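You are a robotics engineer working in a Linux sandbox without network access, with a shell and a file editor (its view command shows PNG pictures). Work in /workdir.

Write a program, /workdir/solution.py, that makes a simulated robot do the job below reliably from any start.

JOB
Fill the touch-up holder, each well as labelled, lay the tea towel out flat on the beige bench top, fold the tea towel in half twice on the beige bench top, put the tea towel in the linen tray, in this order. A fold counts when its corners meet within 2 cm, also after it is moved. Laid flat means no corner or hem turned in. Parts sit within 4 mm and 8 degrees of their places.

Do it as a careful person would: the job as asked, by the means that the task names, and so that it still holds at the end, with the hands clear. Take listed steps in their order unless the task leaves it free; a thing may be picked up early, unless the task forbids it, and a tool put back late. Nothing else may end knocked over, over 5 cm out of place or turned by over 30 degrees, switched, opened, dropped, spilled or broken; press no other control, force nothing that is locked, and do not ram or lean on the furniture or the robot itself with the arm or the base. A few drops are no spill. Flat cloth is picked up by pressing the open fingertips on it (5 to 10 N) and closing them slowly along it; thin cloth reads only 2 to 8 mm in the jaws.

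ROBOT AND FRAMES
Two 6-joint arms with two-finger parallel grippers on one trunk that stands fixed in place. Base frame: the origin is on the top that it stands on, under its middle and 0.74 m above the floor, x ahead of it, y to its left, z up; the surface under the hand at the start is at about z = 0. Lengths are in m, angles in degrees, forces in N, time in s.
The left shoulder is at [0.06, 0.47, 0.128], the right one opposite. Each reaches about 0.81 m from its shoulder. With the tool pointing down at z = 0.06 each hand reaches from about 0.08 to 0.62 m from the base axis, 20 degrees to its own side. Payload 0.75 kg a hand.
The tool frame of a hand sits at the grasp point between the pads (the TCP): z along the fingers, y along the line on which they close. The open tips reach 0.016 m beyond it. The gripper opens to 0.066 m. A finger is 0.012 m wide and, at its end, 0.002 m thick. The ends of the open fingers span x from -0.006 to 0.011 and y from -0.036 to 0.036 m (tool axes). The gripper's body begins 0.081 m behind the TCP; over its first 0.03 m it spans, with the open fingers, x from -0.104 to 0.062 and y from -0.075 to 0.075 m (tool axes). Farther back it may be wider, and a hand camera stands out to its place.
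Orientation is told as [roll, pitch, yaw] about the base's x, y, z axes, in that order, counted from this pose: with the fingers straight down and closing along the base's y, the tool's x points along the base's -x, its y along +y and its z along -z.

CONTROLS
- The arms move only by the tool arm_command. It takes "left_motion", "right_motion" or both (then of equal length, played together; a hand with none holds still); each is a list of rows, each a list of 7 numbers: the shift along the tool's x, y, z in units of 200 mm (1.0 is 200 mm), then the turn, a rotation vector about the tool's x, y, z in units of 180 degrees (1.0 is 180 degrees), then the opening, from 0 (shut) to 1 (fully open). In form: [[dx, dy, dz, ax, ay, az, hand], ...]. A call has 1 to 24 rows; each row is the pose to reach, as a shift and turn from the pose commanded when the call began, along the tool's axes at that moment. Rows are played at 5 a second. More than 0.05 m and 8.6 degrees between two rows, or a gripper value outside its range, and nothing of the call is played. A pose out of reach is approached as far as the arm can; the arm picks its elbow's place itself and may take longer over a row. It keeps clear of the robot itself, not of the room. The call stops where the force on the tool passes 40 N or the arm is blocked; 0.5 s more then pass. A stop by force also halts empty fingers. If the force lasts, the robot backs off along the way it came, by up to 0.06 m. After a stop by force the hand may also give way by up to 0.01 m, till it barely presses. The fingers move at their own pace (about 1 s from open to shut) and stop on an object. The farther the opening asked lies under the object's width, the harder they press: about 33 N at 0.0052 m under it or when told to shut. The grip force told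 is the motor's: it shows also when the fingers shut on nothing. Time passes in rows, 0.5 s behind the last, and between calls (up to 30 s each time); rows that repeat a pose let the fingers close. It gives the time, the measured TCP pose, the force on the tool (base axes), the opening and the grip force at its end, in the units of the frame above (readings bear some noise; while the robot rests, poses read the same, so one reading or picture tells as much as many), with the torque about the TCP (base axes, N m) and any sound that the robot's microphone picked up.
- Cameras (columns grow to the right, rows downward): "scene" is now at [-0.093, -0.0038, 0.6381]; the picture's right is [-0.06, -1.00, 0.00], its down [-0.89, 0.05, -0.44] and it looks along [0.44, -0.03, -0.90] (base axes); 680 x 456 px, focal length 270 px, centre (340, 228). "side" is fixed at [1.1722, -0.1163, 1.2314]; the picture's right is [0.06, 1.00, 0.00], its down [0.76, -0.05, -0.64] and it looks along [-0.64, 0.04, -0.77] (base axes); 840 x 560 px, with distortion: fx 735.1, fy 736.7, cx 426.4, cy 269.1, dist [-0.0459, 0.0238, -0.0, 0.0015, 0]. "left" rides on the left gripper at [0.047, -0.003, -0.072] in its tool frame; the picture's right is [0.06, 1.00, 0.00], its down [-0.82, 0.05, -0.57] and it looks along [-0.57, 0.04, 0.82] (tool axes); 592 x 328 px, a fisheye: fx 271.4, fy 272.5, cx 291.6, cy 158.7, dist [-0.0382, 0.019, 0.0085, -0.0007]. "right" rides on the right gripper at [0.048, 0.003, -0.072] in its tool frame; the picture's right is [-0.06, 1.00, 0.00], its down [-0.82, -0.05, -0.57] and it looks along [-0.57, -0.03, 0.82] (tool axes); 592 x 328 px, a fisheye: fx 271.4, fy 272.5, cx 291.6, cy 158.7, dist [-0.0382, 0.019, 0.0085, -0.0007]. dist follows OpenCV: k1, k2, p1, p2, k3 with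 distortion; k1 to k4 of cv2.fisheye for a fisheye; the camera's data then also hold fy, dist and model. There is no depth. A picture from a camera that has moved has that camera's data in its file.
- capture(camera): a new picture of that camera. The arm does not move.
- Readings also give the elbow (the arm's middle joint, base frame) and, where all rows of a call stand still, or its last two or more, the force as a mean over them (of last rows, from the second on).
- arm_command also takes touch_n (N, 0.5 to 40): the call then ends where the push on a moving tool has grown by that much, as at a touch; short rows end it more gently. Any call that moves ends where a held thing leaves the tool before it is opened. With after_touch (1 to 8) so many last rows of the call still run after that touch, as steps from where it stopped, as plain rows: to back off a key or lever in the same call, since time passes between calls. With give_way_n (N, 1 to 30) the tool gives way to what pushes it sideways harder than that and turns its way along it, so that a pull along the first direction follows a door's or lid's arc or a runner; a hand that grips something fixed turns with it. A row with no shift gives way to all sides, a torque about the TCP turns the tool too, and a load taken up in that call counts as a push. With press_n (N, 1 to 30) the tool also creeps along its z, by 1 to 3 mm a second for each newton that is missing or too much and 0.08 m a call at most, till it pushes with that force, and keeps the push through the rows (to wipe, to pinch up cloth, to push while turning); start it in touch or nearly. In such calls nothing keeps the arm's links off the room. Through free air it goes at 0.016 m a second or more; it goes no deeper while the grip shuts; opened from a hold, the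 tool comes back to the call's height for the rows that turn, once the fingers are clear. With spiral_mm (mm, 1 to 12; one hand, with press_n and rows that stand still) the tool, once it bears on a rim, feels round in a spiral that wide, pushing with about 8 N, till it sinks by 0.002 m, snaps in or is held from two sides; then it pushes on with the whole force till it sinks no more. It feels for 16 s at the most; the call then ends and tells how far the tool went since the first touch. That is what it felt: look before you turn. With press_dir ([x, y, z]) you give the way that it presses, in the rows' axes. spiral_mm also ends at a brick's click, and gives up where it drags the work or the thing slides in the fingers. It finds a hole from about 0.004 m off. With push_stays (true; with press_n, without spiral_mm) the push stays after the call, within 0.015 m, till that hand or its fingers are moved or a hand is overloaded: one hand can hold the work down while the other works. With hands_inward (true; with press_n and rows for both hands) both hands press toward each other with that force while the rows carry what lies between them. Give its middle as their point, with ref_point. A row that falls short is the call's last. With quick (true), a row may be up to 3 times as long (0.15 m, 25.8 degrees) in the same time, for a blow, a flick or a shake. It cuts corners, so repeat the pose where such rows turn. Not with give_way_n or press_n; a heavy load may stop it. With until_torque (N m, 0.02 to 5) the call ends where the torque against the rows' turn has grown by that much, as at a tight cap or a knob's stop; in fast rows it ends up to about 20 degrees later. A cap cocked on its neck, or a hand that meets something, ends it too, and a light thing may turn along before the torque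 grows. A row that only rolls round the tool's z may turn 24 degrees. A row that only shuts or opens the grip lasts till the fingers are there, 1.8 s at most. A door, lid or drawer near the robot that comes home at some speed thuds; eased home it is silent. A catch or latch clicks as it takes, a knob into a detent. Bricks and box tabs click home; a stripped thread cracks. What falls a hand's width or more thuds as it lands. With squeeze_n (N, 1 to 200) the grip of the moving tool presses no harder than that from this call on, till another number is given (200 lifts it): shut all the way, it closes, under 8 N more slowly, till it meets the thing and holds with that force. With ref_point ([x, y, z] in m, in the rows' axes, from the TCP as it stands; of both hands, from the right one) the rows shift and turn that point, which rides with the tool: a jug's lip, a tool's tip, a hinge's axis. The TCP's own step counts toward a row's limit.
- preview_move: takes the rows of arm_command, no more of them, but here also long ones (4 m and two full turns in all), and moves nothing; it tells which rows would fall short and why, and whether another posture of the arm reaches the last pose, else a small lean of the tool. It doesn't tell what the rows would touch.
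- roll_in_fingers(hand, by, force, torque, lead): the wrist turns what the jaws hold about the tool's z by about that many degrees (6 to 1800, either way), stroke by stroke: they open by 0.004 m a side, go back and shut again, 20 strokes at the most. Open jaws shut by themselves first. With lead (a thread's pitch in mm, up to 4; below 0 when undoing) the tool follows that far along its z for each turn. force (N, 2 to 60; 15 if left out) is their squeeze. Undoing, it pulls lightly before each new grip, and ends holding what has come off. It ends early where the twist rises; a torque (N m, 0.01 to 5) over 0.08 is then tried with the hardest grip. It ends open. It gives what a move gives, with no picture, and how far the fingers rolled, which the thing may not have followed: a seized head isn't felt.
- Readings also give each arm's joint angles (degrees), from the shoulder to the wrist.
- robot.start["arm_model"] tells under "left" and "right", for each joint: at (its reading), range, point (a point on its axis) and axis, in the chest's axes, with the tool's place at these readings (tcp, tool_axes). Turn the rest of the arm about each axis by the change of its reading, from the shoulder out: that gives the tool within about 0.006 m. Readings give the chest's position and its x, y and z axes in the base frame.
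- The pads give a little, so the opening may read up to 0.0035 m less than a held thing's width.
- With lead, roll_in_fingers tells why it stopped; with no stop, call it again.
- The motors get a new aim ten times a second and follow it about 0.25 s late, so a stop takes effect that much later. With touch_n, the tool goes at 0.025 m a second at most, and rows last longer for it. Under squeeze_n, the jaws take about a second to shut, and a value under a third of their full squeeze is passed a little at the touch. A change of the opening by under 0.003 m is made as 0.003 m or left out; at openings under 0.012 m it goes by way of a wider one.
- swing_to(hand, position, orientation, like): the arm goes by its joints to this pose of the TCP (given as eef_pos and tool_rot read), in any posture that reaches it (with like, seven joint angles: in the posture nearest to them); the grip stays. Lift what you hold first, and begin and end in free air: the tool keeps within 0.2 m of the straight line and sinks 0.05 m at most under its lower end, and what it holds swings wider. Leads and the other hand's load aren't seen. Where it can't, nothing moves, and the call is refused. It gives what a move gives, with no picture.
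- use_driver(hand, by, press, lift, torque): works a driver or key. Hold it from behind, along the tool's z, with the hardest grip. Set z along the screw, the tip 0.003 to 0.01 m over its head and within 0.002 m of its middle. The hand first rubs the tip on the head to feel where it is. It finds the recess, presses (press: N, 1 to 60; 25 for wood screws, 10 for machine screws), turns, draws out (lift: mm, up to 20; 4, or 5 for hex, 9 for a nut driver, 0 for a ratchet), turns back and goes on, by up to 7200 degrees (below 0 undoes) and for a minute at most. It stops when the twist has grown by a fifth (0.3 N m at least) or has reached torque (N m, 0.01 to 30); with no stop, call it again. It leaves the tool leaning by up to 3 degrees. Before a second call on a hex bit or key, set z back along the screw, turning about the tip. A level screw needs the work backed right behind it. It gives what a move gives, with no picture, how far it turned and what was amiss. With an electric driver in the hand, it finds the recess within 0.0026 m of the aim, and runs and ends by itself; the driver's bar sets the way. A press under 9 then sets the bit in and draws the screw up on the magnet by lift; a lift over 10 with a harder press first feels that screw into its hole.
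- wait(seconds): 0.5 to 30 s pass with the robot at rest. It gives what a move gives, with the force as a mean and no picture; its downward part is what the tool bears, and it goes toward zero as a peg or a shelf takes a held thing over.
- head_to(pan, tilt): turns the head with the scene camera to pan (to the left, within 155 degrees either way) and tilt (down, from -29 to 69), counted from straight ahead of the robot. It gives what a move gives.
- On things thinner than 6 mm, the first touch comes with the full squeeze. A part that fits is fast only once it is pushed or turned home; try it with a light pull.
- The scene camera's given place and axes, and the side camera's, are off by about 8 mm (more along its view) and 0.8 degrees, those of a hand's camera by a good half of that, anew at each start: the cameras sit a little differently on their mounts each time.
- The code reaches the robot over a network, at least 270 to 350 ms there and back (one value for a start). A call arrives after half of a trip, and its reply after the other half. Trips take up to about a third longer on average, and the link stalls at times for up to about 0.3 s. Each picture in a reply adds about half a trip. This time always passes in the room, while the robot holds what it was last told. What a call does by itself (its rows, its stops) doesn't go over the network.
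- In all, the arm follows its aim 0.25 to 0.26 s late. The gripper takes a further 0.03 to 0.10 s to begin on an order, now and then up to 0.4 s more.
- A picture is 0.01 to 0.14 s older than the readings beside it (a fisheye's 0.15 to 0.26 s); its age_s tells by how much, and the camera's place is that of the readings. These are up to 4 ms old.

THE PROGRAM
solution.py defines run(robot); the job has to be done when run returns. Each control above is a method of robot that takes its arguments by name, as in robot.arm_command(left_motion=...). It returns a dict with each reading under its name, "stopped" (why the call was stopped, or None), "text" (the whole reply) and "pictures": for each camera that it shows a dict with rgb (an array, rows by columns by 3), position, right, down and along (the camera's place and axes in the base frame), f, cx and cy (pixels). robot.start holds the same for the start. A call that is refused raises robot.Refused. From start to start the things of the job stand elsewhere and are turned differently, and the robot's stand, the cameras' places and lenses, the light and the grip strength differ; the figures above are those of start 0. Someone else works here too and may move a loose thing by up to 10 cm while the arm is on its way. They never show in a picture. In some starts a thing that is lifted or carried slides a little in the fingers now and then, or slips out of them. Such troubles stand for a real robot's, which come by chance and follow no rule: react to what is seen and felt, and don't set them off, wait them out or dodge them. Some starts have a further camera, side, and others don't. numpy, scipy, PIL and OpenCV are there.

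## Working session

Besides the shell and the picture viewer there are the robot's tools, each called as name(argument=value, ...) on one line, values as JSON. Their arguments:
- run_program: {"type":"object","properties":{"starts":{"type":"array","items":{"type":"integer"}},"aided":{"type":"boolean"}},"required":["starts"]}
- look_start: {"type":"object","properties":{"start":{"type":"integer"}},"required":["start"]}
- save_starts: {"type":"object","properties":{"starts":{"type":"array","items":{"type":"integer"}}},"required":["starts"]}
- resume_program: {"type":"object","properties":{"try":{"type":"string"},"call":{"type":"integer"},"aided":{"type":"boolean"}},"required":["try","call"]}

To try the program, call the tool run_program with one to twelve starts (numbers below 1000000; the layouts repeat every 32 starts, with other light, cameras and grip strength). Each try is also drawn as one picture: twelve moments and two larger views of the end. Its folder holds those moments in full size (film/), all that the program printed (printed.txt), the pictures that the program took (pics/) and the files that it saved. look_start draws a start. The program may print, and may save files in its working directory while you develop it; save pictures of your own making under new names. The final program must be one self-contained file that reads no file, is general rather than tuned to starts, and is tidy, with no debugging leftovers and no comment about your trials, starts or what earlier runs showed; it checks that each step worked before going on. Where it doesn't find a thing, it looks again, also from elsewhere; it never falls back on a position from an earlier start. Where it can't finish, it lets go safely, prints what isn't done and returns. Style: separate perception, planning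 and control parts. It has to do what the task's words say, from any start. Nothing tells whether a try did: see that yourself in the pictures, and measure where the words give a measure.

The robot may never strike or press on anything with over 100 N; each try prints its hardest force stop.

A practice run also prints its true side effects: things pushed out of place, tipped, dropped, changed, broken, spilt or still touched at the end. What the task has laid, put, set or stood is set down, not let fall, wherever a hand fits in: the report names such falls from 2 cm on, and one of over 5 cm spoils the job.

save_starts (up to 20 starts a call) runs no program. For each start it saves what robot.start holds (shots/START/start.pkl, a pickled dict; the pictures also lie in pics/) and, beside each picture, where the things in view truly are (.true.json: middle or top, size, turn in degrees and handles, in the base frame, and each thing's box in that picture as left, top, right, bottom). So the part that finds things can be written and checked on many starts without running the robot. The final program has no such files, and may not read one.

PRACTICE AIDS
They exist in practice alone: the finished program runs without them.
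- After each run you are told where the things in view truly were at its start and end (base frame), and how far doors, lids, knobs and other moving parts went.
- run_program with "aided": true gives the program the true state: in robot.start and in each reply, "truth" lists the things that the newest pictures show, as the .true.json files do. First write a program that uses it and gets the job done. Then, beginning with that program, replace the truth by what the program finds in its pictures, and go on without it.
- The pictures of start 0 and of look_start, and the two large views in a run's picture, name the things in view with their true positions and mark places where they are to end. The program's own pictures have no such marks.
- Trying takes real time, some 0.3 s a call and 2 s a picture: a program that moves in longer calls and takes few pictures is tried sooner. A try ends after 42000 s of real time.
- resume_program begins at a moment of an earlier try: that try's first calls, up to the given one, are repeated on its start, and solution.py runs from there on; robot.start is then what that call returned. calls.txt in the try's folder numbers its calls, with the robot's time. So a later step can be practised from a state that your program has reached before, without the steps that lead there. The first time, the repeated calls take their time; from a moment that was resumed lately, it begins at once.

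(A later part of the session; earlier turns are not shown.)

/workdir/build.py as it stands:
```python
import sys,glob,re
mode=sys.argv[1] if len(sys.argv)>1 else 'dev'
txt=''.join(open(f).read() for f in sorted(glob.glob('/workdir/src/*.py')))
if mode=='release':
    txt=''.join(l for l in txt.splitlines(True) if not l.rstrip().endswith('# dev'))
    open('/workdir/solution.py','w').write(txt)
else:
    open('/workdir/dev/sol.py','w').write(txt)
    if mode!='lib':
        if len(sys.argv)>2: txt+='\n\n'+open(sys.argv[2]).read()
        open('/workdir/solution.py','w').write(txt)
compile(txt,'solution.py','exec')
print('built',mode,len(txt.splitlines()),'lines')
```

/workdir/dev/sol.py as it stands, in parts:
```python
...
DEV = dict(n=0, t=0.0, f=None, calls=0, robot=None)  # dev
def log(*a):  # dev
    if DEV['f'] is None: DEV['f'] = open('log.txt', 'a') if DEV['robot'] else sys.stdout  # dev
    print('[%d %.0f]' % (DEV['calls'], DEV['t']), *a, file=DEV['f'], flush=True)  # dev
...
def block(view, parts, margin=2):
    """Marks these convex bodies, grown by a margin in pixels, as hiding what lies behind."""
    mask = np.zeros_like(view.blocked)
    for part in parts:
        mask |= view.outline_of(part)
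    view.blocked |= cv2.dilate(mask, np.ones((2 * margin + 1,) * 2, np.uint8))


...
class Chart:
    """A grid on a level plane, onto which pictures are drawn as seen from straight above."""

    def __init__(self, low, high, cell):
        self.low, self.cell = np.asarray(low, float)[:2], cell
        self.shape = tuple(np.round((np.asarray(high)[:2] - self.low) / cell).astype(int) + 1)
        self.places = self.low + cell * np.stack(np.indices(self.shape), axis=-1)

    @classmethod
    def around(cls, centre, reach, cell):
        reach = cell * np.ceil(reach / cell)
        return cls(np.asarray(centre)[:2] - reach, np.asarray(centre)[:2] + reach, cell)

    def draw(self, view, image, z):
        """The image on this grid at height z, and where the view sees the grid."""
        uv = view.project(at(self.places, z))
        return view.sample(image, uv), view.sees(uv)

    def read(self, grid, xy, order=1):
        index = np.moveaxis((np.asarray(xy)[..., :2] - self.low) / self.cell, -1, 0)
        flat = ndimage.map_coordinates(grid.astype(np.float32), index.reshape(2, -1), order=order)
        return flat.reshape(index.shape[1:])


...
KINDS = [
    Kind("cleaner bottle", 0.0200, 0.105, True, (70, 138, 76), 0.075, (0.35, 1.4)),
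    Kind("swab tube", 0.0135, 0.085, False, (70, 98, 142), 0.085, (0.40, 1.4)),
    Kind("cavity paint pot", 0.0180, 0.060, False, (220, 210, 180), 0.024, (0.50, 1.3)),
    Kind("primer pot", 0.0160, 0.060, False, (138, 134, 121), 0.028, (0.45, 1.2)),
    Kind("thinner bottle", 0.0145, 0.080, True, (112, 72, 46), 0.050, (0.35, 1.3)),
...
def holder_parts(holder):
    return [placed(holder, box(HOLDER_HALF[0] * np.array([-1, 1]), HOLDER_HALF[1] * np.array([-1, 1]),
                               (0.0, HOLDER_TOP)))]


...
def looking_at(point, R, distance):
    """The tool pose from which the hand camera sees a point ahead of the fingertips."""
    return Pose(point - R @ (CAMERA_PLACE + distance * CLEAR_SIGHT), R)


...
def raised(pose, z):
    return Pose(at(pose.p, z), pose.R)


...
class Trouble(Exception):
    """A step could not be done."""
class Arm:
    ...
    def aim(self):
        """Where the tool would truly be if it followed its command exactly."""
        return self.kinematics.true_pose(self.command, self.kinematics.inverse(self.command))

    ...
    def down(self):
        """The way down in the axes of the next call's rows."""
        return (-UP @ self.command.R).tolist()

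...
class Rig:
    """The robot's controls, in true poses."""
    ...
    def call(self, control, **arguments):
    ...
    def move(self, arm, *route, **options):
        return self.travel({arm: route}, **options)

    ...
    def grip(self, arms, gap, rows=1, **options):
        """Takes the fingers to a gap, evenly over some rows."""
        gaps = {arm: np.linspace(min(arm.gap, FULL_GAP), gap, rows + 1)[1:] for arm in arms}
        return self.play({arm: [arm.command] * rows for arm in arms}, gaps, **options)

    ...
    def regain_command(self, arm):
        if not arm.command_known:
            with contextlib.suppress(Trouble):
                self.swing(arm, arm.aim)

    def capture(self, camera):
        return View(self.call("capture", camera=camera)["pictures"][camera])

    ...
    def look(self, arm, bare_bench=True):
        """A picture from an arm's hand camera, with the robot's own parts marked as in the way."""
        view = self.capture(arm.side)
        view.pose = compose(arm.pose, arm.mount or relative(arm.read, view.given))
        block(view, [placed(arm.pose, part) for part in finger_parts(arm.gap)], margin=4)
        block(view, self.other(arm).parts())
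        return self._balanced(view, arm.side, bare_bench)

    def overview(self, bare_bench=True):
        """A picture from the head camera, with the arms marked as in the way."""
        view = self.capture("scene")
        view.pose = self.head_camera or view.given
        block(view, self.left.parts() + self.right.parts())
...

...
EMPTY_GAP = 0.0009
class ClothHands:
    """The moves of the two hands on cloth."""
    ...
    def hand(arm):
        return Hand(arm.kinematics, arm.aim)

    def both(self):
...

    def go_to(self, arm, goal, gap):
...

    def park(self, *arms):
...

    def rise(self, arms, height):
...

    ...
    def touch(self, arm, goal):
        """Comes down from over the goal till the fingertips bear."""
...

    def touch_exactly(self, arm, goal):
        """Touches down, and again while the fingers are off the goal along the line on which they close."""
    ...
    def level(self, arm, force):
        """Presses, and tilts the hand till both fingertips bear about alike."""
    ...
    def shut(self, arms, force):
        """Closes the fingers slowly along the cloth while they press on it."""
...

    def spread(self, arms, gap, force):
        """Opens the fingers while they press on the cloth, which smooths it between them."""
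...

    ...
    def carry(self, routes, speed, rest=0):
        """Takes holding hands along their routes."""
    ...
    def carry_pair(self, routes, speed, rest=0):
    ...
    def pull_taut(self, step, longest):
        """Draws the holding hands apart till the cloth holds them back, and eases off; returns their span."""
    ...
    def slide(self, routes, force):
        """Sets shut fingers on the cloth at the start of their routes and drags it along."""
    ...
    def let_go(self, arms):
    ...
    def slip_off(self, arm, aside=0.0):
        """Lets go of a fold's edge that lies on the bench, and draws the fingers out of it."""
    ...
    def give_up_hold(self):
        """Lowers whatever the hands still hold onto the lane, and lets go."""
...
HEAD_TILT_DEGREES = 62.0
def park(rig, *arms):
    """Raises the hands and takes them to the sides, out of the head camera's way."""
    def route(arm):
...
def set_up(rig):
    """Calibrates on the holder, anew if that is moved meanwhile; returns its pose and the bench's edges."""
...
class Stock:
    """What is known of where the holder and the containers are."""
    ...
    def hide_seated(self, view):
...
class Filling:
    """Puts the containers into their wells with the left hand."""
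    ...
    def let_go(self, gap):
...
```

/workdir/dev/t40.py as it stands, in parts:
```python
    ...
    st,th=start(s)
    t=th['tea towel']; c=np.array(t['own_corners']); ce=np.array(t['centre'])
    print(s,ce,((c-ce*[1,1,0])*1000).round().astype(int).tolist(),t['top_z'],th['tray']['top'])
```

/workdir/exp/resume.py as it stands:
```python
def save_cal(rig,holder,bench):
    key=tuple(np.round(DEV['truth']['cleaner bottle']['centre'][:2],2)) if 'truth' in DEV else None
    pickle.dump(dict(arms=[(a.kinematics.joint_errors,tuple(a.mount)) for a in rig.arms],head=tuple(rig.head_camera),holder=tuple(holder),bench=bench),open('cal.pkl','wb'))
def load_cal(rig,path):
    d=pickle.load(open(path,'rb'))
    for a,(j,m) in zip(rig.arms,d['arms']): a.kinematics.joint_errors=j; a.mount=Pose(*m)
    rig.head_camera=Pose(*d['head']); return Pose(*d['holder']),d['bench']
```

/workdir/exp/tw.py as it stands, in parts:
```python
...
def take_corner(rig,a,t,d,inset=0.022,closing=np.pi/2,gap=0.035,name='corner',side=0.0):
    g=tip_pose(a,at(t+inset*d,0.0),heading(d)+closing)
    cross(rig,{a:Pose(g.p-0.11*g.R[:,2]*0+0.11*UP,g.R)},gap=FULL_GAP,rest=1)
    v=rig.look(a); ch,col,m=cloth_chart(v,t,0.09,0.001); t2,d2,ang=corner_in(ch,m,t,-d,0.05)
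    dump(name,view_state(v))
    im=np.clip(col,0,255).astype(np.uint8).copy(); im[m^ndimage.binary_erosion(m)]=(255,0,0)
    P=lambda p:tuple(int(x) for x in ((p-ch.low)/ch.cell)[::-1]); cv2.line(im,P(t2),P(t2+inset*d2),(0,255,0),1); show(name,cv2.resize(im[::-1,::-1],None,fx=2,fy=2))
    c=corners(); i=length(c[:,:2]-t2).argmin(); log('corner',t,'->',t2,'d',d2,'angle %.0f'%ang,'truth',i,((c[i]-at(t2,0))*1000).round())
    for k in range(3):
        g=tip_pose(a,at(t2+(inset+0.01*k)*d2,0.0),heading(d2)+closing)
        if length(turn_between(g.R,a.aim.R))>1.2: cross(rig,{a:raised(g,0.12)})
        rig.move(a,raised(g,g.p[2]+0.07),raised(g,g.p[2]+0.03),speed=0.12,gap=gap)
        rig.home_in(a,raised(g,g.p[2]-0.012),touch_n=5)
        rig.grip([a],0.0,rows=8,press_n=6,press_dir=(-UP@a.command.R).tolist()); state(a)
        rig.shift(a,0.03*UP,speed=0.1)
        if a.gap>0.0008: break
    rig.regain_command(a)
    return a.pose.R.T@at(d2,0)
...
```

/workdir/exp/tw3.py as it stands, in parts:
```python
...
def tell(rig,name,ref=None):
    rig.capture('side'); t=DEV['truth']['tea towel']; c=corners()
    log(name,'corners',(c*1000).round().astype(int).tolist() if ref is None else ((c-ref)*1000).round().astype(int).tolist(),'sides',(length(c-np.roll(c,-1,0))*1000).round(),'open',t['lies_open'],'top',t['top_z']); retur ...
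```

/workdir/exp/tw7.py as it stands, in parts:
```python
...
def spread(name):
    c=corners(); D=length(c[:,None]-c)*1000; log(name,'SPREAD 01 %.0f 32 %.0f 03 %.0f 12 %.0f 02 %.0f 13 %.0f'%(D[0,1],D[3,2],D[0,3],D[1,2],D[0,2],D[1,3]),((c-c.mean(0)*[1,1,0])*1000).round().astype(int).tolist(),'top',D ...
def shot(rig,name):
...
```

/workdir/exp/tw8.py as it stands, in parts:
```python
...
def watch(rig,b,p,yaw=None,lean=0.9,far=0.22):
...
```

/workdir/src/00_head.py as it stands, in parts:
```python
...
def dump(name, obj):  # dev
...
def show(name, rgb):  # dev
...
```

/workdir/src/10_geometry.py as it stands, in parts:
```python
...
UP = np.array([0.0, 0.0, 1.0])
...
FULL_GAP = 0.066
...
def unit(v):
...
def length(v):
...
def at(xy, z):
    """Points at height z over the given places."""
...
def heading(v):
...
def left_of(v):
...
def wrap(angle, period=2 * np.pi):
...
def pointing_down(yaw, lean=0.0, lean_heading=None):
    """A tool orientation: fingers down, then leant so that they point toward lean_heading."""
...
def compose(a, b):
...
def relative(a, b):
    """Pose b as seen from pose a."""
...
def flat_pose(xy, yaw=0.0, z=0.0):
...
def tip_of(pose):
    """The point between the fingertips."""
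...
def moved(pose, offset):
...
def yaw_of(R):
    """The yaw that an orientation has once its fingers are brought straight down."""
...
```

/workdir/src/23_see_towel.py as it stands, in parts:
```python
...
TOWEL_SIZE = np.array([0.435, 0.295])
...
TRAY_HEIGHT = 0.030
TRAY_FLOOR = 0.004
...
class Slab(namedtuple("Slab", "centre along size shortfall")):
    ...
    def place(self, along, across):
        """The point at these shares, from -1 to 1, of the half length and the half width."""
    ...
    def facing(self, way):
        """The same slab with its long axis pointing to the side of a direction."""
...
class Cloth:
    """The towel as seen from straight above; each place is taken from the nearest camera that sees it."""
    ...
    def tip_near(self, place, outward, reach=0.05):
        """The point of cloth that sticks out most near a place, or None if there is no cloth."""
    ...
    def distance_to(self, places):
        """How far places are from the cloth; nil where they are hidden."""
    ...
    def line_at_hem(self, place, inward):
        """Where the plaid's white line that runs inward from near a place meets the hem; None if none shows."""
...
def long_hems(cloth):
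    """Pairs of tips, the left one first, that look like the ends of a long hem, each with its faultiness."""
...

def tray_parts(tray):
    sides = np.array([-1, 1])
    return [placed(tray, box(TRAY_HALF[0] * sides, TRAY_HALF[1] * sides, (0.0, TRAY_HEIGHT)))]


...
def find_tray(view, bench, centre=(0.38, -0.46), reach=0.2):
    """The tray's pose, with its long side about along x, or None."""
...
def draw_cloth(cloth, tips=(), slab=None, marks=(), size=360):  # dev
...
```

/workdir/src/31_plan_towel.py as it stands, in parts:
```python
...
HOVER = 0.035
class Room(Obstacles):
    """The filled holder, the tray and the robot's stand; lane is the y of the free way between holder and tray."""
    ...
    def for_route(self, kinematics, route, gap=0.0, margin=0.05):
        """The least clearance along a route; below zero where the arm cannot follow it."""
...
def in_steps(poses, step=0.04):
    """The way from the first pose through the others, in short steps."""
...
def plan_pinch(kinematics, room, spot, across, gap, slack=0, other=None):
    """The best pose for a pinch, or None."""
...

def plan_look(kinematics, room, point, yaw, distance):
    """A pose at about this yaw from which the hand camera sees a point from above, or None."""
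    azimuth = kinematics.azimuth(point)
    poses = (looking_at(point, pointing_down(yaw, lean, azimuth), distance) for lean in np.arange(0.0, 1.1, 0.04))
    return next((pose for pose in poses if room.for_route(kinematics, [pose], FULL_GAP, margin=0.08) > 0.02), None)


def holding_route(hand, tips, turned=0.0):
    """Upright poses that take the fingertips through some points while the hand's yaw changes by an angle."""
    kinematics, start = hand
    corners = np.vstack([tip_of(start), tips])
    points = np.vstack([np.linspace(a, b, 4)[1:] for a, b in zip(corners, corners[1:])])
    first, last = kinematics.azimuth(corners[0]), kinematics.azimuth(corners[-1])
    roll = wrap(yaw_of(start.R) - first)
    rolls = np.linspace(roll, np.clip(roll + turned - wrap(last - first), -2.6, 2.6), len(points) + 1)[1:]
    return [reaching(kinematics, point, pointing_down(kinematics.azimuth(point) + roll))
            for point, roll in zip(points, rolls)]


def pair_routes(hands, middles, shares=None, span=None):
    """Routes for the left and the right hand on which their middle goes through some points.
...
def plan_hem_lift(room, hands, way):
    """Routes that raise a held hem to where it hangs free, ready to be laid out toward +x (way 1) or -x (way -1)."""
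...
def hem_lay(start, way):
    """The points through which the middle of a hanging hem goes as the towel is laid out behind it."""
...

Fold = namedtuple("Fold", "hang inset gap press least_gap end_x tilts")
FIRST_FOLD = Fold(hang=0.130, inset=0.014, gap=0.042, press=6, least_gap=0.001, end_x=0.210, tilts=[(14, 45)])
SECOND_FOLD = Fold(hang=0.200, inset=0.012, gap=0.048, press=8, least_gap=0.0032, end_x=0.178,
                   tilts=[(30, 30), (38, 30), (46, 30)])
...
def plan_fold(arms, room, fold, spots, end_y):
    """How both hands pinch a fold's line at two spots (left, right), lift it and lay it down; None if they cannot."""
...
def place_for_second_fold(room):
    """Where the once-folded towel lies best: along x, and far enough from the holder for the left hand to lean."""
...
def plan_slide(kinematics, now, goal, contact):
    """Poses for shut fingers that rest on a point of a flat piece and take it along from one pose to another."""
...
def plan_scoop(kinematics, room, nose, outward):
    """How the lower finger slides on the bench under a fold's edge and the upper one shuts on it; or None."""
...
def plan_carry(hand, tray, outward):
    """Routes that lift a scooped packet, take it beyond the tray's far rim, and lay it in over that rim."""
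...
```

```bash
cd /workdir && cat > src/52_towel.py <<'E'


# ======================================================================================
# The job: keeping the towel and the tray in sight
# ======================================================================================

STRIP_SIZE = np.array([TOWEL_SIZE[0], 0.142])
PACKET_SIZE = np.array([0.212, 0.142])
LEFTWARD, FORWARD = np.array([0.0, 1.0]), np.array([1.0, 0.0])
def corners(): return np.array(DEV.get('truth', {}).get('tea towel', {}).get('own_corners', np.zeros((4, 3))))  # dev
def tell(name):  # dev
    if 'truth' not in DEV or 'tea towel' not in DEV['truth']: return log(name)  # dev
    c = corners(); D = length(c[:, None] - c) * 1000; t = DEV['truth']['tea towel']  # dev
    log(name, 'TRUE', (c * 1000).round().astype(int).tolist(), '01 %.0f 32 %.0f 03 %.0f 12 %.0f 02 %.0f 13 %.0f' % (D[0, 1], D[3, 2], D[0, 3], D[1, 2], D[0, 2], D[1, 3]), 'open', t['lies_open'], 'top', t['top_z'])  # dev
def off(p): c = corners(); i = length(c[:, :2] - p[:2]).argmin(); return 'corner %d off %s z %.0f' % (i, ((p[:2] - c[i, :2]) * 1000).round(), c[i, 2] * 1000)  # dev
def side_shot(rig, name):  # dev
    if 'side' in rig.robot.start['pictures'] and 'truth' in DEV: show(name + '_side', rig.capture('side').rgb[60:500, 130:680]); tell(name)  # dev


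class Watch:
    """Takes the pictures in which the towel and the tray are found."""

    BENCH = Chart((0.0, -0.72), (0.66, 0.52), 0.002)

    def __init__(self, rig, stock, hands):
        self.rig, self.stock, self.hands = rig, stock, hands
        self.tray_error = np.zeros(3)

    def without_holder(self, view):
        block(view, holder_parts(self.stock.holder), margin=4)
        self.stock.hide_seated(view)
        return view

    def survey(self):
        """The towel from the head camera, after noting where the holder and the tray now are."""
        for pan in (0.0, -12.0, 12.0):
            if pan:
                self.rig.call("head_to", pan=pan, tilt=HEAD_TILT_DEGREES)
            view = self.rig.overview(bare_bench=False)
            self.stock.survey(view)
            self.note_tray(view)
            cloth = Cloth([self.without_holder(view)], self.BENCH)
            if self.hands.room and cloth.area > 0.01:
                return cloth
        raise Trouble("the towel or the tray was not found")

    def note_tray(self, view):
        tray = find_tray(view, self.stock.bench)
        if tray is not None:
            self.set_tray(moved(tray, -self.tray_error))

    def set_tray(self, tray):
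        self.hands.room = Room(self.stock.arms, self.stock.holder, tray)

    def measure_tray(self, arm):
        """Finds the tray with a hand's camera, which is more exact than the head's."""
        rough = self.hands.room.tray
        view = self.view_from(arm, at(rough.p, TRAY_HEIGHT), heading(rough.R[:, 1]), 0.36)
        tray = find_tray(view, self.stock.bench, rough.p[:2], 0.03)
        if tray is not None:
            log('  tray by hand', ((tray.p - rough.p) * 1000).round(), 'true', DEV.get('truth', {}).get('tray', {}).get('top'), tray.p)  # dev
            self.tray_error = self.tray_error + rough.p - tray.p
            self.set_tray(tray)

    def from_head(self):
        return Cloth([self.without_holder(self.rig.overview(bare_bench=False))], self.BENCH)

    def view_from(self, arm, point, yaw, distance):
        """A picture of a point from above, with the hand at a yaw or half a turn from it."""
        pose = plan_look(arm.kinematics, self.hands.room, point, yaw, distance)
        if pose is None:
            raise Trouble(f"the {arm.side} hand cannot get a view")
        self.hands.go_to(arm, pose, FULL_GAP)
        return self.view_here(arm)

    def view_here(self, arm):
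        return self.without_holder(self.rig.look(arm, bare_bench=False))

    def tip_closely(self, arm, tip, yaw):
        """A tip of the towel as a hand's camera shows it."""
        view = self.view_from(arm, at(tip.p, 0.0), yaw, 0.2)
        cloth = Cloth([view], Chart.around(tip.p, 0.1, 0.001))
        seen = cloth.tip_near(tip.p, -tip.inward, 0.035)
        show('tip_' + arm.side, draw_cloth(cloth, [seen] if seen else [], marks=[tip.p] + list(corners())))  # dev
        if seen is None or seen.angle > 2.9:
            raise Trouble("the towel's corner is not where it was")
        log('  tip', arm.side, seen.p, 'angle %.0f' % np.degrees(seen.angle), off(seen.p), 'head', off(tip.p))  # dev
        return seen

    def from_both_ends(self, slab, z=0.003):
        """A piece that lies across before the robot, each end as the hand on that side sees it."""
        slab = slab.facing(LEFTWARD)
        views = []
        for arm, end in zip(self.rig.arms, (1, -1)):
            inward = -end * slab.along
            views.append(self.view_from(arm, at(slab.place(end, 0) + 0.05 * inward, 0.0), heading(inward), 0.25))
        return Cloth(views, Chart.around(slab.centre, 0.28, 0.001), z)

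    def from_above(self, arm, slab, distance, z):
        """A folded piece in one picture of a hand's camera."""
        view = self.view_from(arm, at(slab.centre, z), heading(left_of(slab.along)), distance)
        return Cloth([view], Chart.around(slab.centre, slab.size[0] / 2 + 0.05, 0.001), z)

    def fold_line_at(self, arm, place, inward):
        """Where the plaid's middle line meets the hem under a hovering hand, or else the given place."""
        cloth = Cloth([self.view_here(arm)], Chart.around(place, 0.08, 0.0005))
        if cloth.distance_to(np.array([place + 0.02 * inward]))[0] > 0.005:
            raise Trouble("the towel is not where it was")
        found = cloth.line_at_hem(place, inward)
        show('line_' + arm.side, draw_cloth(cloth, marks=[place] + ([] if found is None else [found])))  # dev
        log('  line', arm.side, None if found is None else (np.array([(found - place) @ left_of(inward), (found - place) @ inward]) * 1000).round(1))  # dev
        return place if found is None or length(found - place) > 0.016 else found


# ======================================================================================
# The job: laying the towel flat
# ======================================================================================

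Pinch = namedtuple("Pinch", "inset gap press")


class Spreading:
    """Opens the crumpled towel and lays it out by a long hem."""

    EAR_PINCHES = [Pinch(0.024, 0.038, 6), Pinch(0.032, 0.050, 7), Pinch(0.042, 0.064, 8)]
    CORNER_PINCHES = [Pinch(0.035, 0.050, 6), Pinch(0.039, 0.058, 7.5), Pinch(0.044, 0.064, 9)]
    DRAG_X = 0.25

    def __init__(self, rig, hands, watch):
        self.rig, self.hands, self.watch = rig, hands, watch
        self.openings = self.lays = self.held_side = 0

    def advance(self, cloth):
        """Lays the towel out anew by a long hem if one shows and that still helps, or else opens it up."""
        middle = cloth.points.mean(axis=0)

        def cost(hem):
            fault, left, right = hem
            return fault + 0.03 * (np.sign(left.p[0] + right.p[0] - 2 * middle[0]) == self.held_side)

        hems = [hem for hem in sorted(long_hems(cloth), key=cost) if self.can_take(hem[1:])]
        log('  hems', [(round(cost(h), 3), off(h[1].p), off(h[2].p)) for h in hems])  # dev
        if hems and self.lays < 4:
            self.lays += 1
            self.take_hem(hems[0][1:])
            self.lay_out(middle)
        else:
            self.lays = self.held_side = 0
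            self.open_up(cloth)

    # Taking hold

    def pinch_pose(self, arm, tip, pinch, exactly):
        """Exactly: closing along the corner's middle line, which leaves it flat; else across the tip."""
        across, slack = (tip.inward, 30) if exactly else (left_of(tip.inward), 90)
        spot = at(tip.p + pinch.inset * tip.inward, 0.0)
        return plan_pinch(arm.kinematics, self.hands.room, spot, across, pinch.gap, slack,
                          self.hands.hand(self.rig.other(arm)))

    def can_take(self, tips):
        return all(self.pinch_pose(arm, tip, self.CORNER_PINCHES[0], True) for arm, tip in zip(self.rig.arms, tips))

    def take(self, arm, tip, exactly):
        """Pinches the towel at a tip, deeper and harder at each try."""
        hands = self.hands
        for pinch in self.CORNER_PINCHES if exactly else self.EAR_PINCHES:
            pose = self.pinch_pose(arm, tip, pinch, exactly)
            if pose is not None:
                tip = self.watch.tip_closely(arm, tip, yaw_of(pose.R))
                pose = self.pinch_pose(arm, tip, pinch, exactly)
            if pose is None:
                raise Trouble("the towel's corner is out of reach")
            hands.go_to(arm, moved(pose, HOVER * UP), pinch.gap)
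            hands.touch(arm, pose)
            if exactly:
                hands.level(arm, pinch.press)
            hands.shut([arm], pinch.press)
            hands.rise([arm], 0.03)
            log('  TAKE', arm.side, pinch, 'gap', arm.gap, 'lean %.0f' % np.degrees(np.arccos(-pose.R[2, 2])))  # dev
            if arm.gap > EMPTY_GAP:
                return
        raise Trouble("the towel's corner could not be pinched")

    def take_hem(self, tips):
        for arm, tip in zip(self.rig.arms, tips):
            self.take(arm, tip, exactly=True)

    # Opening up

    def open_up(self, cloth):
        """Gets hold of two opposite corners, then of the two ends of a long hem, and lays the towel out."""
        arm, tip = self.first_tip(cloth)
        self.take(arm, tip, exactly=False)
        for _ in range(3):
            other = self.rig.other(arm)
            self.take(other, self.trail(arm), exactly=False)
            if self.stretch() > 0.44:
                break
            self.drop_end(arm)
            arm = other
        else:
            raise Trouble("no two opposite corners of the towel were found")
        self.lay_diagonal()
        self.hands.let_go([self.rig.right])
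        self.hands.park(self.rig.right)
        cloth = self.watch.from_head()
        held = self.rig.left.tip[:2]
        tips = [tip for tip in cloth.tips() if 0.33 < length(tip.p - held) < 0.45 and tip.p[0] > held[0] + 0.1]
        show('diagonal', draw_cloth(cloth, cloth.tips())); tell('diagonal'); log([(off(t.p), round(length(t.p - held), 3)) for t in cloth.tips()])  # dev
        if not tips:
            raise Trouble("the towel's third corner does not show")
        self.take(self.rig.right, max(tips, key=lambda tip: length(tip.p - held) + tip.p[0]), exactly=True)
        self.lay_out(cloth.points.mean(axis=0))

    def first_tip(self, cloth):
        """A hand and a tip that sticks out of the heap toward the robot; another one each time."""
        middle = cloth.points.mean(axis=0)
        options = []
        for tip in sorted(cloth.tips(), key=lambda tip: 0.3 * tip.p[0] - length(tip.p - middle)):
            arms = sorted(self.rig.arms, key=lambda arm: length(tip.p - arm.kinematics.shoulder[:2] * [1, 1]))
            options += itertools.islice(((arm, tip) for arm in arms
                                         if self.pinch_pose(arm, tip, self.EAR_PINCHES[0], False)), 1)
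        if not options:
            raise Trouble("no corner of the towel is within reach")
        self.openings += 1
        return options[(self.openings - 1) // 2 % len(options)]

    def trail(self, arm):
        """Lets the towel hang from a hand and drags it to that side; returns the lowest corner, which trails."""
        hands, lane, side = self.hands, self.hands.room.lane, -arm.kinematics.mirror
        top = np.array([self.DRAG_X, lane - 0.04 * side, 0.54])
        turned = wrap(np.pi / 2 - yaw_of(arm.aim.R), np.pi)
        rising = [top * share + at(arm.tip, 0.0) * (1 - share) + height * UP
                  for share, height in ((0.0, 0.10), (0.5, 0.06), (1.0, 0.0))]
        hands.carry({arm: holding_route(hands.hand(arm), rising, turned)}, speed=0.18, rest=6)
        hang = hanging_length(self.watch.from_head(), self.rig.head_camera.p, arm.tip)
        log('  hang %.3f' % hang, 'true %.3f' % (arm.tip[2] - corners()[:, 2].min()), arm.tip); side_shot(self.rig, 'hang')  # dev
        course = [(self.DRAG_X, lane + side * aside, max(hang - drop, 0.07))
                  for aside, drop in ((-0.08, -0.02), (0.04, 0.09), (0.24, 0.28))]
        hands.carry({arm: holding_route(hands.hand(arm), course)}, speed=0.12, rest=2)
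        cloth, away = self.watch.from_head(), -side * LEFTWARD
        tip = cloth.tip_near(cloth.points[(cloth.points @ away).argmax()], away) if cloth.area else None
        show('trail', draw_cloth(cloth, [tip] if tip else [])); side_shot(self.rig, 'trail')  # dev
        if tip is None:
            raise Trouble("the towel's trailing corner does not show")
        return tip

    def stretch(self):
        """Raises both hands and draws the cloth between them taut; returns its length."""
        hands, (left, right) = self.hands, self.rig.arms
        half = min(length(left.tip - right.tip), 0.38) / 2
        routes = []
        for arm, side in ((left, 1), (right, -1)):
            goal = np.array([0.36, hands.room.lane + side * half, 0.34])
            on_the_way = arm.tip + [0.4, 0.4, 0.5] * (goal - arm.tip)
            routes.append(holding_route(hands.hand(arm), [on_the_way, goal], wrap(np.pi / 2 - yaw_of(arm.aim.R), np.pi)))
        hands.carry_pair(routes, speed=0.15, rest=2)
        span = hands.pull_taut(0.005, 0.50)
        side_shot(self.rig, 'taut')  # dev
        return span

    def drop_end(self, arm):
        """One of the two raised hands lets go and makes way."""
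        self.rig.grip([arm], 0.05, rows=4)
        self.rig.move(arm, moved(arm.aim, at(-0.07 * arm.kinematics.mirror * LEFTWARD, 0.03)), speed=0.08)
        self.hands.park(arm)

    def lay_diagonal(self):
        lane = self.hands.room.lane
        middles = [(0.45, lane, 0.275), (0.38, lane, 0.19), (0.2, lane, 0.045)]
        self.hands.carry_pair(pair_routes(self.hands.both(), middles), speed=0.12, rest=1)

    # Laying out

    def lay_out(self, middle):
        """Lifts the held hem till the towel hangs free, and lays it down with that hem last."""
        hands, arms = self.hands, self.rig.arms
        way = self.held_side = 1 if arms[0].tip[0] + arms[1].tip[0] > 2 * middle[0] - 0.08 else -1
        hands.carry_pair(plan_hem_lift(hands.room, hands.both(), way), speed=0.15, rest=2)
        hands.pull_taut(0.005, 0.42)
        side_shot(self.rig, 'hem')  # dev
        start = np.mean([tip_of(arm.aim) for arm in arms], axis=0)
        routes = pair_routes(hands.both(), hem_lay(start, way))
        hands.carry_pair([route[:-3] for route in routes], speed=0.1)
        hands.lay({arm: route[-1:] for arm, route in zip(arms, routes)})
        side_shot(self.rig, 'laid')  # dev
        hands.let_go(arms)

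    def inspect(self, rough):
        """The towel's outline if it lies flat, once its corners are smoothed; None if it does not."""
        for last in (False, False, True):
            cloth = self.watch.from_both_ends(rough)
            if cloth.area < 0.05:
                return None
            slab = cloth.slab().facing(LEFTWARD)
            short = cloth.distance_to(slab.corners())
            show('flat', cv2.resize(draw_cloth(cloth, slab=slab, marks=corners()), None, fx=1, fy=1)); tell('inspect'); log('  size', (slab.size * 1000).round(), 'short', (short * 1000).round(), 'shortfall %.0f' % (slab.shortfall * 1000), 'turn %.1f' % np.degrees(heading(slab.along) - np.pi / 2))  # dev
            if (np.abs(slab.size - TOWEL_SIZE) > 0.012).any() or slab.shortfall > 0.025:
                return None
            if (slab.size > TOWEL_SIZE - 0.008).all() and slab.shortfall <= (0.009 if last else 0.007):
                return slab
            if last or short.max() < 0.006:
                return None
            for corner, missing in zip(slab.corners(), short):
                if missing > 0.005:
                    self.smooth(slab, corner)
        return None

    def smooth(self, slab, corner):
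        """Smooths a corner by opening the fingers while they press on it."""
        axes = np.array([slab.along, left_of(slab.along)])
        shares = np.sign(axes @ (slab.centre - corner))
        arm, inward = self.rig.left if shares[0] < 0 else self.rig.right, unit(shares @ axes)
        self.hands.park(self.rig.other(arm))
        pose = plan_pinch(arm.kinematics, self.hands.room, at(corner + 0.035 * inward, 0.0), inward, FULL_GAP, 15)
        if pose is not None:
            self.hands.go_to(arm, moved(pose, HOVER * UP), 0.03)
            self.hands.touch(arm, pose)
            self.hands.level(arm, 5)
            self.hands.spread([arm], FULL_GAP, 5)
            self.hands.rise([arm], 0.04)


# ======================================================================================
# The job: folding the towel and putting it in the tray
# ======================================================================================

class Folding:
    """Folds by lifting the fold's line, so that the two halves hang together, and laying them down."""

    def __init__(self, rig, hands, watch):
        self.rig, self.hands, self.watch = rig, hands, watch

    def first_plan(self, slab):
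        """The ends of the first fold's line, or None where the hands cannot make that fold."""
        ends = np.array([slab.place(1, 0), slab.place(-1, 0)])
        return ends if self.plan(FIRST_FOLD, ends, self.hands.room.lane) else None

    def plan(self, fold, ends, end_y):
        inward = unit(ends[::-1] - ends)
        return plan_fold([arm.kinematics for arm in self.rig.arms], self.hands.room, fold,
                         at(ends + fold.inset * inward, 0.001), end_y)

    def fold(self, fold, ends, end_y):
        hands, arms = self.hands, self.rig.arms
        plan = self.plan(fold, ends, end_y)
        if plan is None:
            raise Trouble("the fold is out of reach")
        for arm, pinch in zip(arms, plan.pinches):
            hands.go_to(arm, moved(pinch, HOVER * UP), fold.gap)
        inward = unit(ends[::-1] - ends)
        found = np.array([self.watch.fold_line_at(*each) for each in zip(arms, ends, inward)])
        c = corners()[:, :2]; log('  true ends', [(((c[i] + c[j]) / 2 - e) * 1000).round(1) for e, (i, j) in zip(found, sorted([(0, 1), (3, 2)], key=lambda ij: -c[list(ij), 1].sum()))]) if fold is FIRST_FOLD else None  # dev
        for arm, pinch, shift in zip(arms, plan.pinches, at(found - ends, 0.0)):
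            hands.touch_exactly(arm, moved(pinch, shift))
            hands.level(arm, fold.press)
        hands.shut(arms, fold.press)
        base = moved(plan.base, at((found - ends).mean(axis=0), 0.0))
        holds = {arm: relative(base, arm.pose) for arm in arms}
        log('  shut', [arm.gap for arm in arms])  # dev
        hands.rise(arms, 0.03)
        log('  gaps', [arm.gap for arm in arms])  # dev
        if min(arm.gap for arm in arms) < fold.least_gap:
            self.put_back(fold, plan)
            raise Trouble("the fold's line was not pinched")
        hands.carry({arm: [compose(frame, hold) for frame in plan.lift] for arm, hold in holds.items()}, 0.1, rest=3)
        hands.pull_taut(0.003, length(found[0] - found[1]) + 0.01)
        side_shot(self.rig, 'fold_hang')  # dev
        holds = {arm: relative(plan.lift[-1], arm.aim) for arm in arms}
        hands.lay({arm: [compose(frame, hold) for frame in plan.lay] for arm, hold in holds.items()})
        side_shot(self.rig, 'fold_down')  # dev
        for arm in arms:
            hands.slip_off(arm, 0.03 * at(unit((arm.tip - self.rig.other(arm).tip)[:2]), 0.0))

    def put_back(self, fold, plan):
        """Sets pinched cloth down again and smooths it."""
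        for arm in self.rig.arms:
            self.hands.touch(arm, raised(arm.pose, arm.pose.p[2] - arm.tip[2] + 0.003))
        self.hands.spread(self.rig.arms, fold.gap + 0.01, 4)
        self.hands.rise(self.rig.arms, 0.04)

    def turn_strip(self, slab):
        """Slides the once-folded towel to where the second fold is made; false if it lies there already."""
        room = self.hands.room
        goal = place_for_second_fold(room)
        if abs(slab.along[0]) > 0.985 and length(slab.centre - goal.p[:2]) < 0.03:
            return False
        now = slab.facing(LEFTWARD - FORWARD).pose()
        contacts = {self.rig.left: np.array([0.15, 0.03]), self.rig.right: np.array([-0.16, -0.03])}
        self.hands.slide({arm: plan_slide(arm.kinematics, now, goal, contact) for arm, contact in contacts.items()}, 2)
        return True

    def inspect_strip(self, rough):
        """The once-folded towel's outline if its halves lie on each other, or else None."""
        cloth = self.watch.from_above(self.rig.right, rough, 0.28, 0.005)
        if cloth.area < 0.02:
            return None
        slab = cloth.slab()
        show('strip', draw_cloth(cloth, slab=slab, marks=corners())); tell('strip'); log('  size', (slab.size * 1000).round(), 'shortfall %.0f' % (slab.shortfall * 1000), 'turn %.1f' % np.degrees(wrap(heading(slab.along), np.pi)), slab.centre)  # dev
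        return slab if (np.abs(slab.size - STRIP_SIZE) < 0.012).all() else None

    def second_fold(self, slab):
        slab = slab.facing(FORWARD)
        self.fold(SECOND_FOLD, np.array([slab.place(0, 1), slab.place(0, -1)]), slab.centre[1] + 0.01)

    def inspect_packet(self, rough, z):
        """The twice-folded towel's outline if its layers lie on each other, or else None."""
        cloth = self.watch.from_above(self.rig.right, rough, 0.22, z + 0.008)
        if cloth.area < 0.01:
            return None
        slab = cloth.slab().facing(FORWARD)
        show('packet', draw_cloth(cloth, slab=slab, marks=corners())); tell('packet'); log('  size', (slab.size * 1000).round(), 'shortfall %.0f' % (slab.shortfall * 1000), 'turn %.1f' % np.degrees(heading(slab.along)), slab.centre)  # dev
        return slab if (np.abs(slab.size - PACKET_SIZE) < 0.02).all() else None

    def put_in_tray(self, slab):
        """Scoops the packet up by its fold and lays it in the tray, or first slides it to where that can be done."""
        hands, arm = self.hands, self.rig.right
        outward = -slab.along
        scoop = plan_scoop(arm.kinematics, hands.room, slab.place(-1, 0) + 0.005 * left_of(slab.along), outward)
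        if scoop is None:
            goal = flat_pose((0.27 + PACKET_SIZE[0] / 2, hands.room.lane - 0.06), heading(slab.along))
            hands.slide({arm: plan_slide(arm.kinematics, slab.pose(), goal, np.zeros(2))}, 3)
            return
        self.watch.measure_tray(arm)
        hands.scoop(arm, scoop)
        log('  scooped', arm.gap)  # dev
        if arm.gap < 0.003:
            hands.slip_off(arm)
            raise Trouble("the folded towel was not taken by all its layers")
        hold = hands.hand(arm)._replace(pose=arm.pose)
        hands.carry({arm: in_steps([arm.aim] + plan_carry(hold, hands.room.tray, outward)[0])}, 0.1, rest=3)
        side_shot(self.rig, 'carry')  # dev
        self.watch.note_tray(self.rig.overview(bare_bench=False))
        _, beyond, lay = plan_carry(hold, hands.room.tray, outward)
        hands.carry({arm: in_steps([arm.aim, beyond])}, 0.12, rest=4)
        hands.lay({arm: lay})
        side_shot(self.rig, 'in_tray')  # dev
        hands.slip_off(arm)


# ======================================================================================
# The job as a whole
# ======================================================================================

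class TowelJob:
    """Looks how far the towel has got, takes the next step, and starts over if the folds are spoilt."""

    STEPS = 30

    def __init__(self, rig, stock):
        self.rig, self.hands = rig, ClothHands(rig)
        self.watch = Watch(rig, stock, self.hands)
        self.spreading = Spreading(rig, self.hands, self.watch)
        self.folding = Folding(rig, self.hands, self.watch)
        self.folds = 0

    def run(self):
        for _ in range(self.STEPS):
            cloth = self.watch.survey()
            try:
                done = self.step(cloth)
            except Trouble as trouble:
                log('TROUBLE', trouble); side_shot(self.rig, 'trouble')  # dev
                done = False
                self.hands.give_up_hold()
            self.hands.park(*self.rig.arms)
            if done:
                return
        raise Trouble("the towel is not " + ["laid flat and folded", "folded twice", "in the tray"][self.folds])

    def step(self, cloth):
        """Takes one step; true if the job is found done."""
        slab = cloth.slab()
        show('survey', draw_cloth(cloth, cloth.tips(), slab)); tell('STEP folds %d' % self.folds); log('  head size', (slab.size * 1000).round(), 'shortfall %.0f' % (slab.shortfall * 1000), 'area %.3f' % cloth.area, slab.centre, 'lane %.3f' % self.hands.room.lane)  # dev
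        if (np.abs(slab.size - [TOWEL_SIZE, STRIP_SIZE, PACKET_SIZE][self.folds]) > 0.035).any():
            self.folds = 0
            self.spreading.advance(cloth)
        elif self.folds == 0:
            self.fold_if_flat(cloth, slab)
        elif self.folds == 1:
            self.fold_again(slab)
        else:
            return self.stow(slab)
        return False

    def fold_if_flat(self, cloth, rough):
        slab = self.spreading.inspect(rough) if rough.shortfall < 0.04 and abs(rough.along[1]) > 0.9 else None
        ends = slab and self.folding.first_plan(slab)
        if ends is None:
            self.hands.park(*self.rig.arms)
            self.spreading.advance(self.watch.from_head())
        else:
            self.folding.fold(FIRST_FOLD, ends, self.hands.room.lane)
            self.folds = 1

    def fold_again(self, rough):
        if not self.folding.turn_strip(rough):
            slab = self.folding.inspect_strip(rough)
            if slab is None:
                self.folds = 0
            else:
                self.folding.second_fold(slab)
                self.folds = 2

    def stow(self, rough):
        in_tray = self.hands.room.in_tray(rough.centre)
        slab = self.folding.inspect_packet(rough, TRAY_FLOOR * in_tray)
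        if slab is None or (in_tray and not self.hands.room.in_tray(slab.corners()).all()):
            self.folds = 0
        elif in_tray:
            return True
        else:
            self.folding.put_in_tray(slab)
        return False


def run(robot):
    rig = Rig(robot)
    try:
        filling = Filling(rig, *set_up(rig))
        dump('cal', dict(arms=[(a.kinematics.joint_errors, tuple(a.mount)) for a in rig.arms], head=tuple(rig.head_camera), holder=tuple(filling.stock.holder), bench=filling.stock.bench))  # dev
        filling.run()
        log('FILLED')  # dev
        TowelJob(rig, filling.stock).run()
        print("Done: the holder is filled, and the towel lies folded twice in the tray.")
    except Trouble as trouble:
        print(f"Not done: {trouble}.")
E
python3 - <<'E'
import re
p='/workdir/src/23_see_towel.py'; s=open(p).read()
s=s.replace('''def tray_parts(tray):''','''def hanging_length(cloth, eye, hand):
    """How far the towel hangs down from a hand, by the nearest point of its outline as drawn on the bench."""
    nearest = cloth.points[:, 0].min(initial=cloth.chart.places[..., 0].max())
    lowest = eye[2] * (1 - (hand[0] - 0.01 - eye[0]) / (nearest - eye[0]))
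    return np.clip(hand[2] - lowest, 0.25, 0.5)


def tray_parts(tray):''')
open(p,'w').write(s)
p='/workdir/src/31_plan_towel.py'; s=open(p).read()
old=s[s.index('def plan_look'):s.index('def holding_route')]
new='''def plan_look(kinematics, room, point, yaw, distance):
    """A pose from which the hand camera sees a point from above, at about this yaw or half a turn from it; or None."""
    azimuth = kinematics.azimuth(point)
    yaws = sorted((yaw, yaw + np.pi), key=lambda each: abs(wrap(each - azimuth)) - 0.9 * (each == yaw))
    poses = (looking_at(point, pointing_down(each, lean, azimuth), distance)
             for each in yaws for lean in np.arange(0.0, 1.1, 0.04))
    return next((pose for pose in poses if room.for_route(kinematics, [pose], FULL_GAP, margin=0.08) > 0.02), None)


'''
s=s.replace(old,new); open(p,'w').write(s)
E
cat > exp/r1.py <<'E'
exec(open('/workdir/exp/resume.py').read())
def resume(robot,cal,folds=0):
    rig=Rig(robot); holder,bench=load_cal(rig,cal); save_cal(rig,holder,bench)
    for a in rig.arms: a.told_gap=FULL_GAP if a.gap>0.02 else 0.0; rig.regain_command(a)
    rig.overview()
    stock=Stock([a.kinematics for a in rig.arms],holder,bench); stock.seated=set(KINDS)
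    job=TowelJob(rig,stock); job.folds=folds
    return rig,job
E
cat > exp/r2.py <<'E'
exec(open('/workdir/exp/r1.py').read())
def run(robot):
    rig,job=resume(robot,'/workdir/runs/016_start0/cal.pkl'); job.STEPS=9
    try: job.run()
    except Trouble as t: print('END',t)
E
python3 build.py dev exp/r2.py
```

```text
built dev 2894 lines
```

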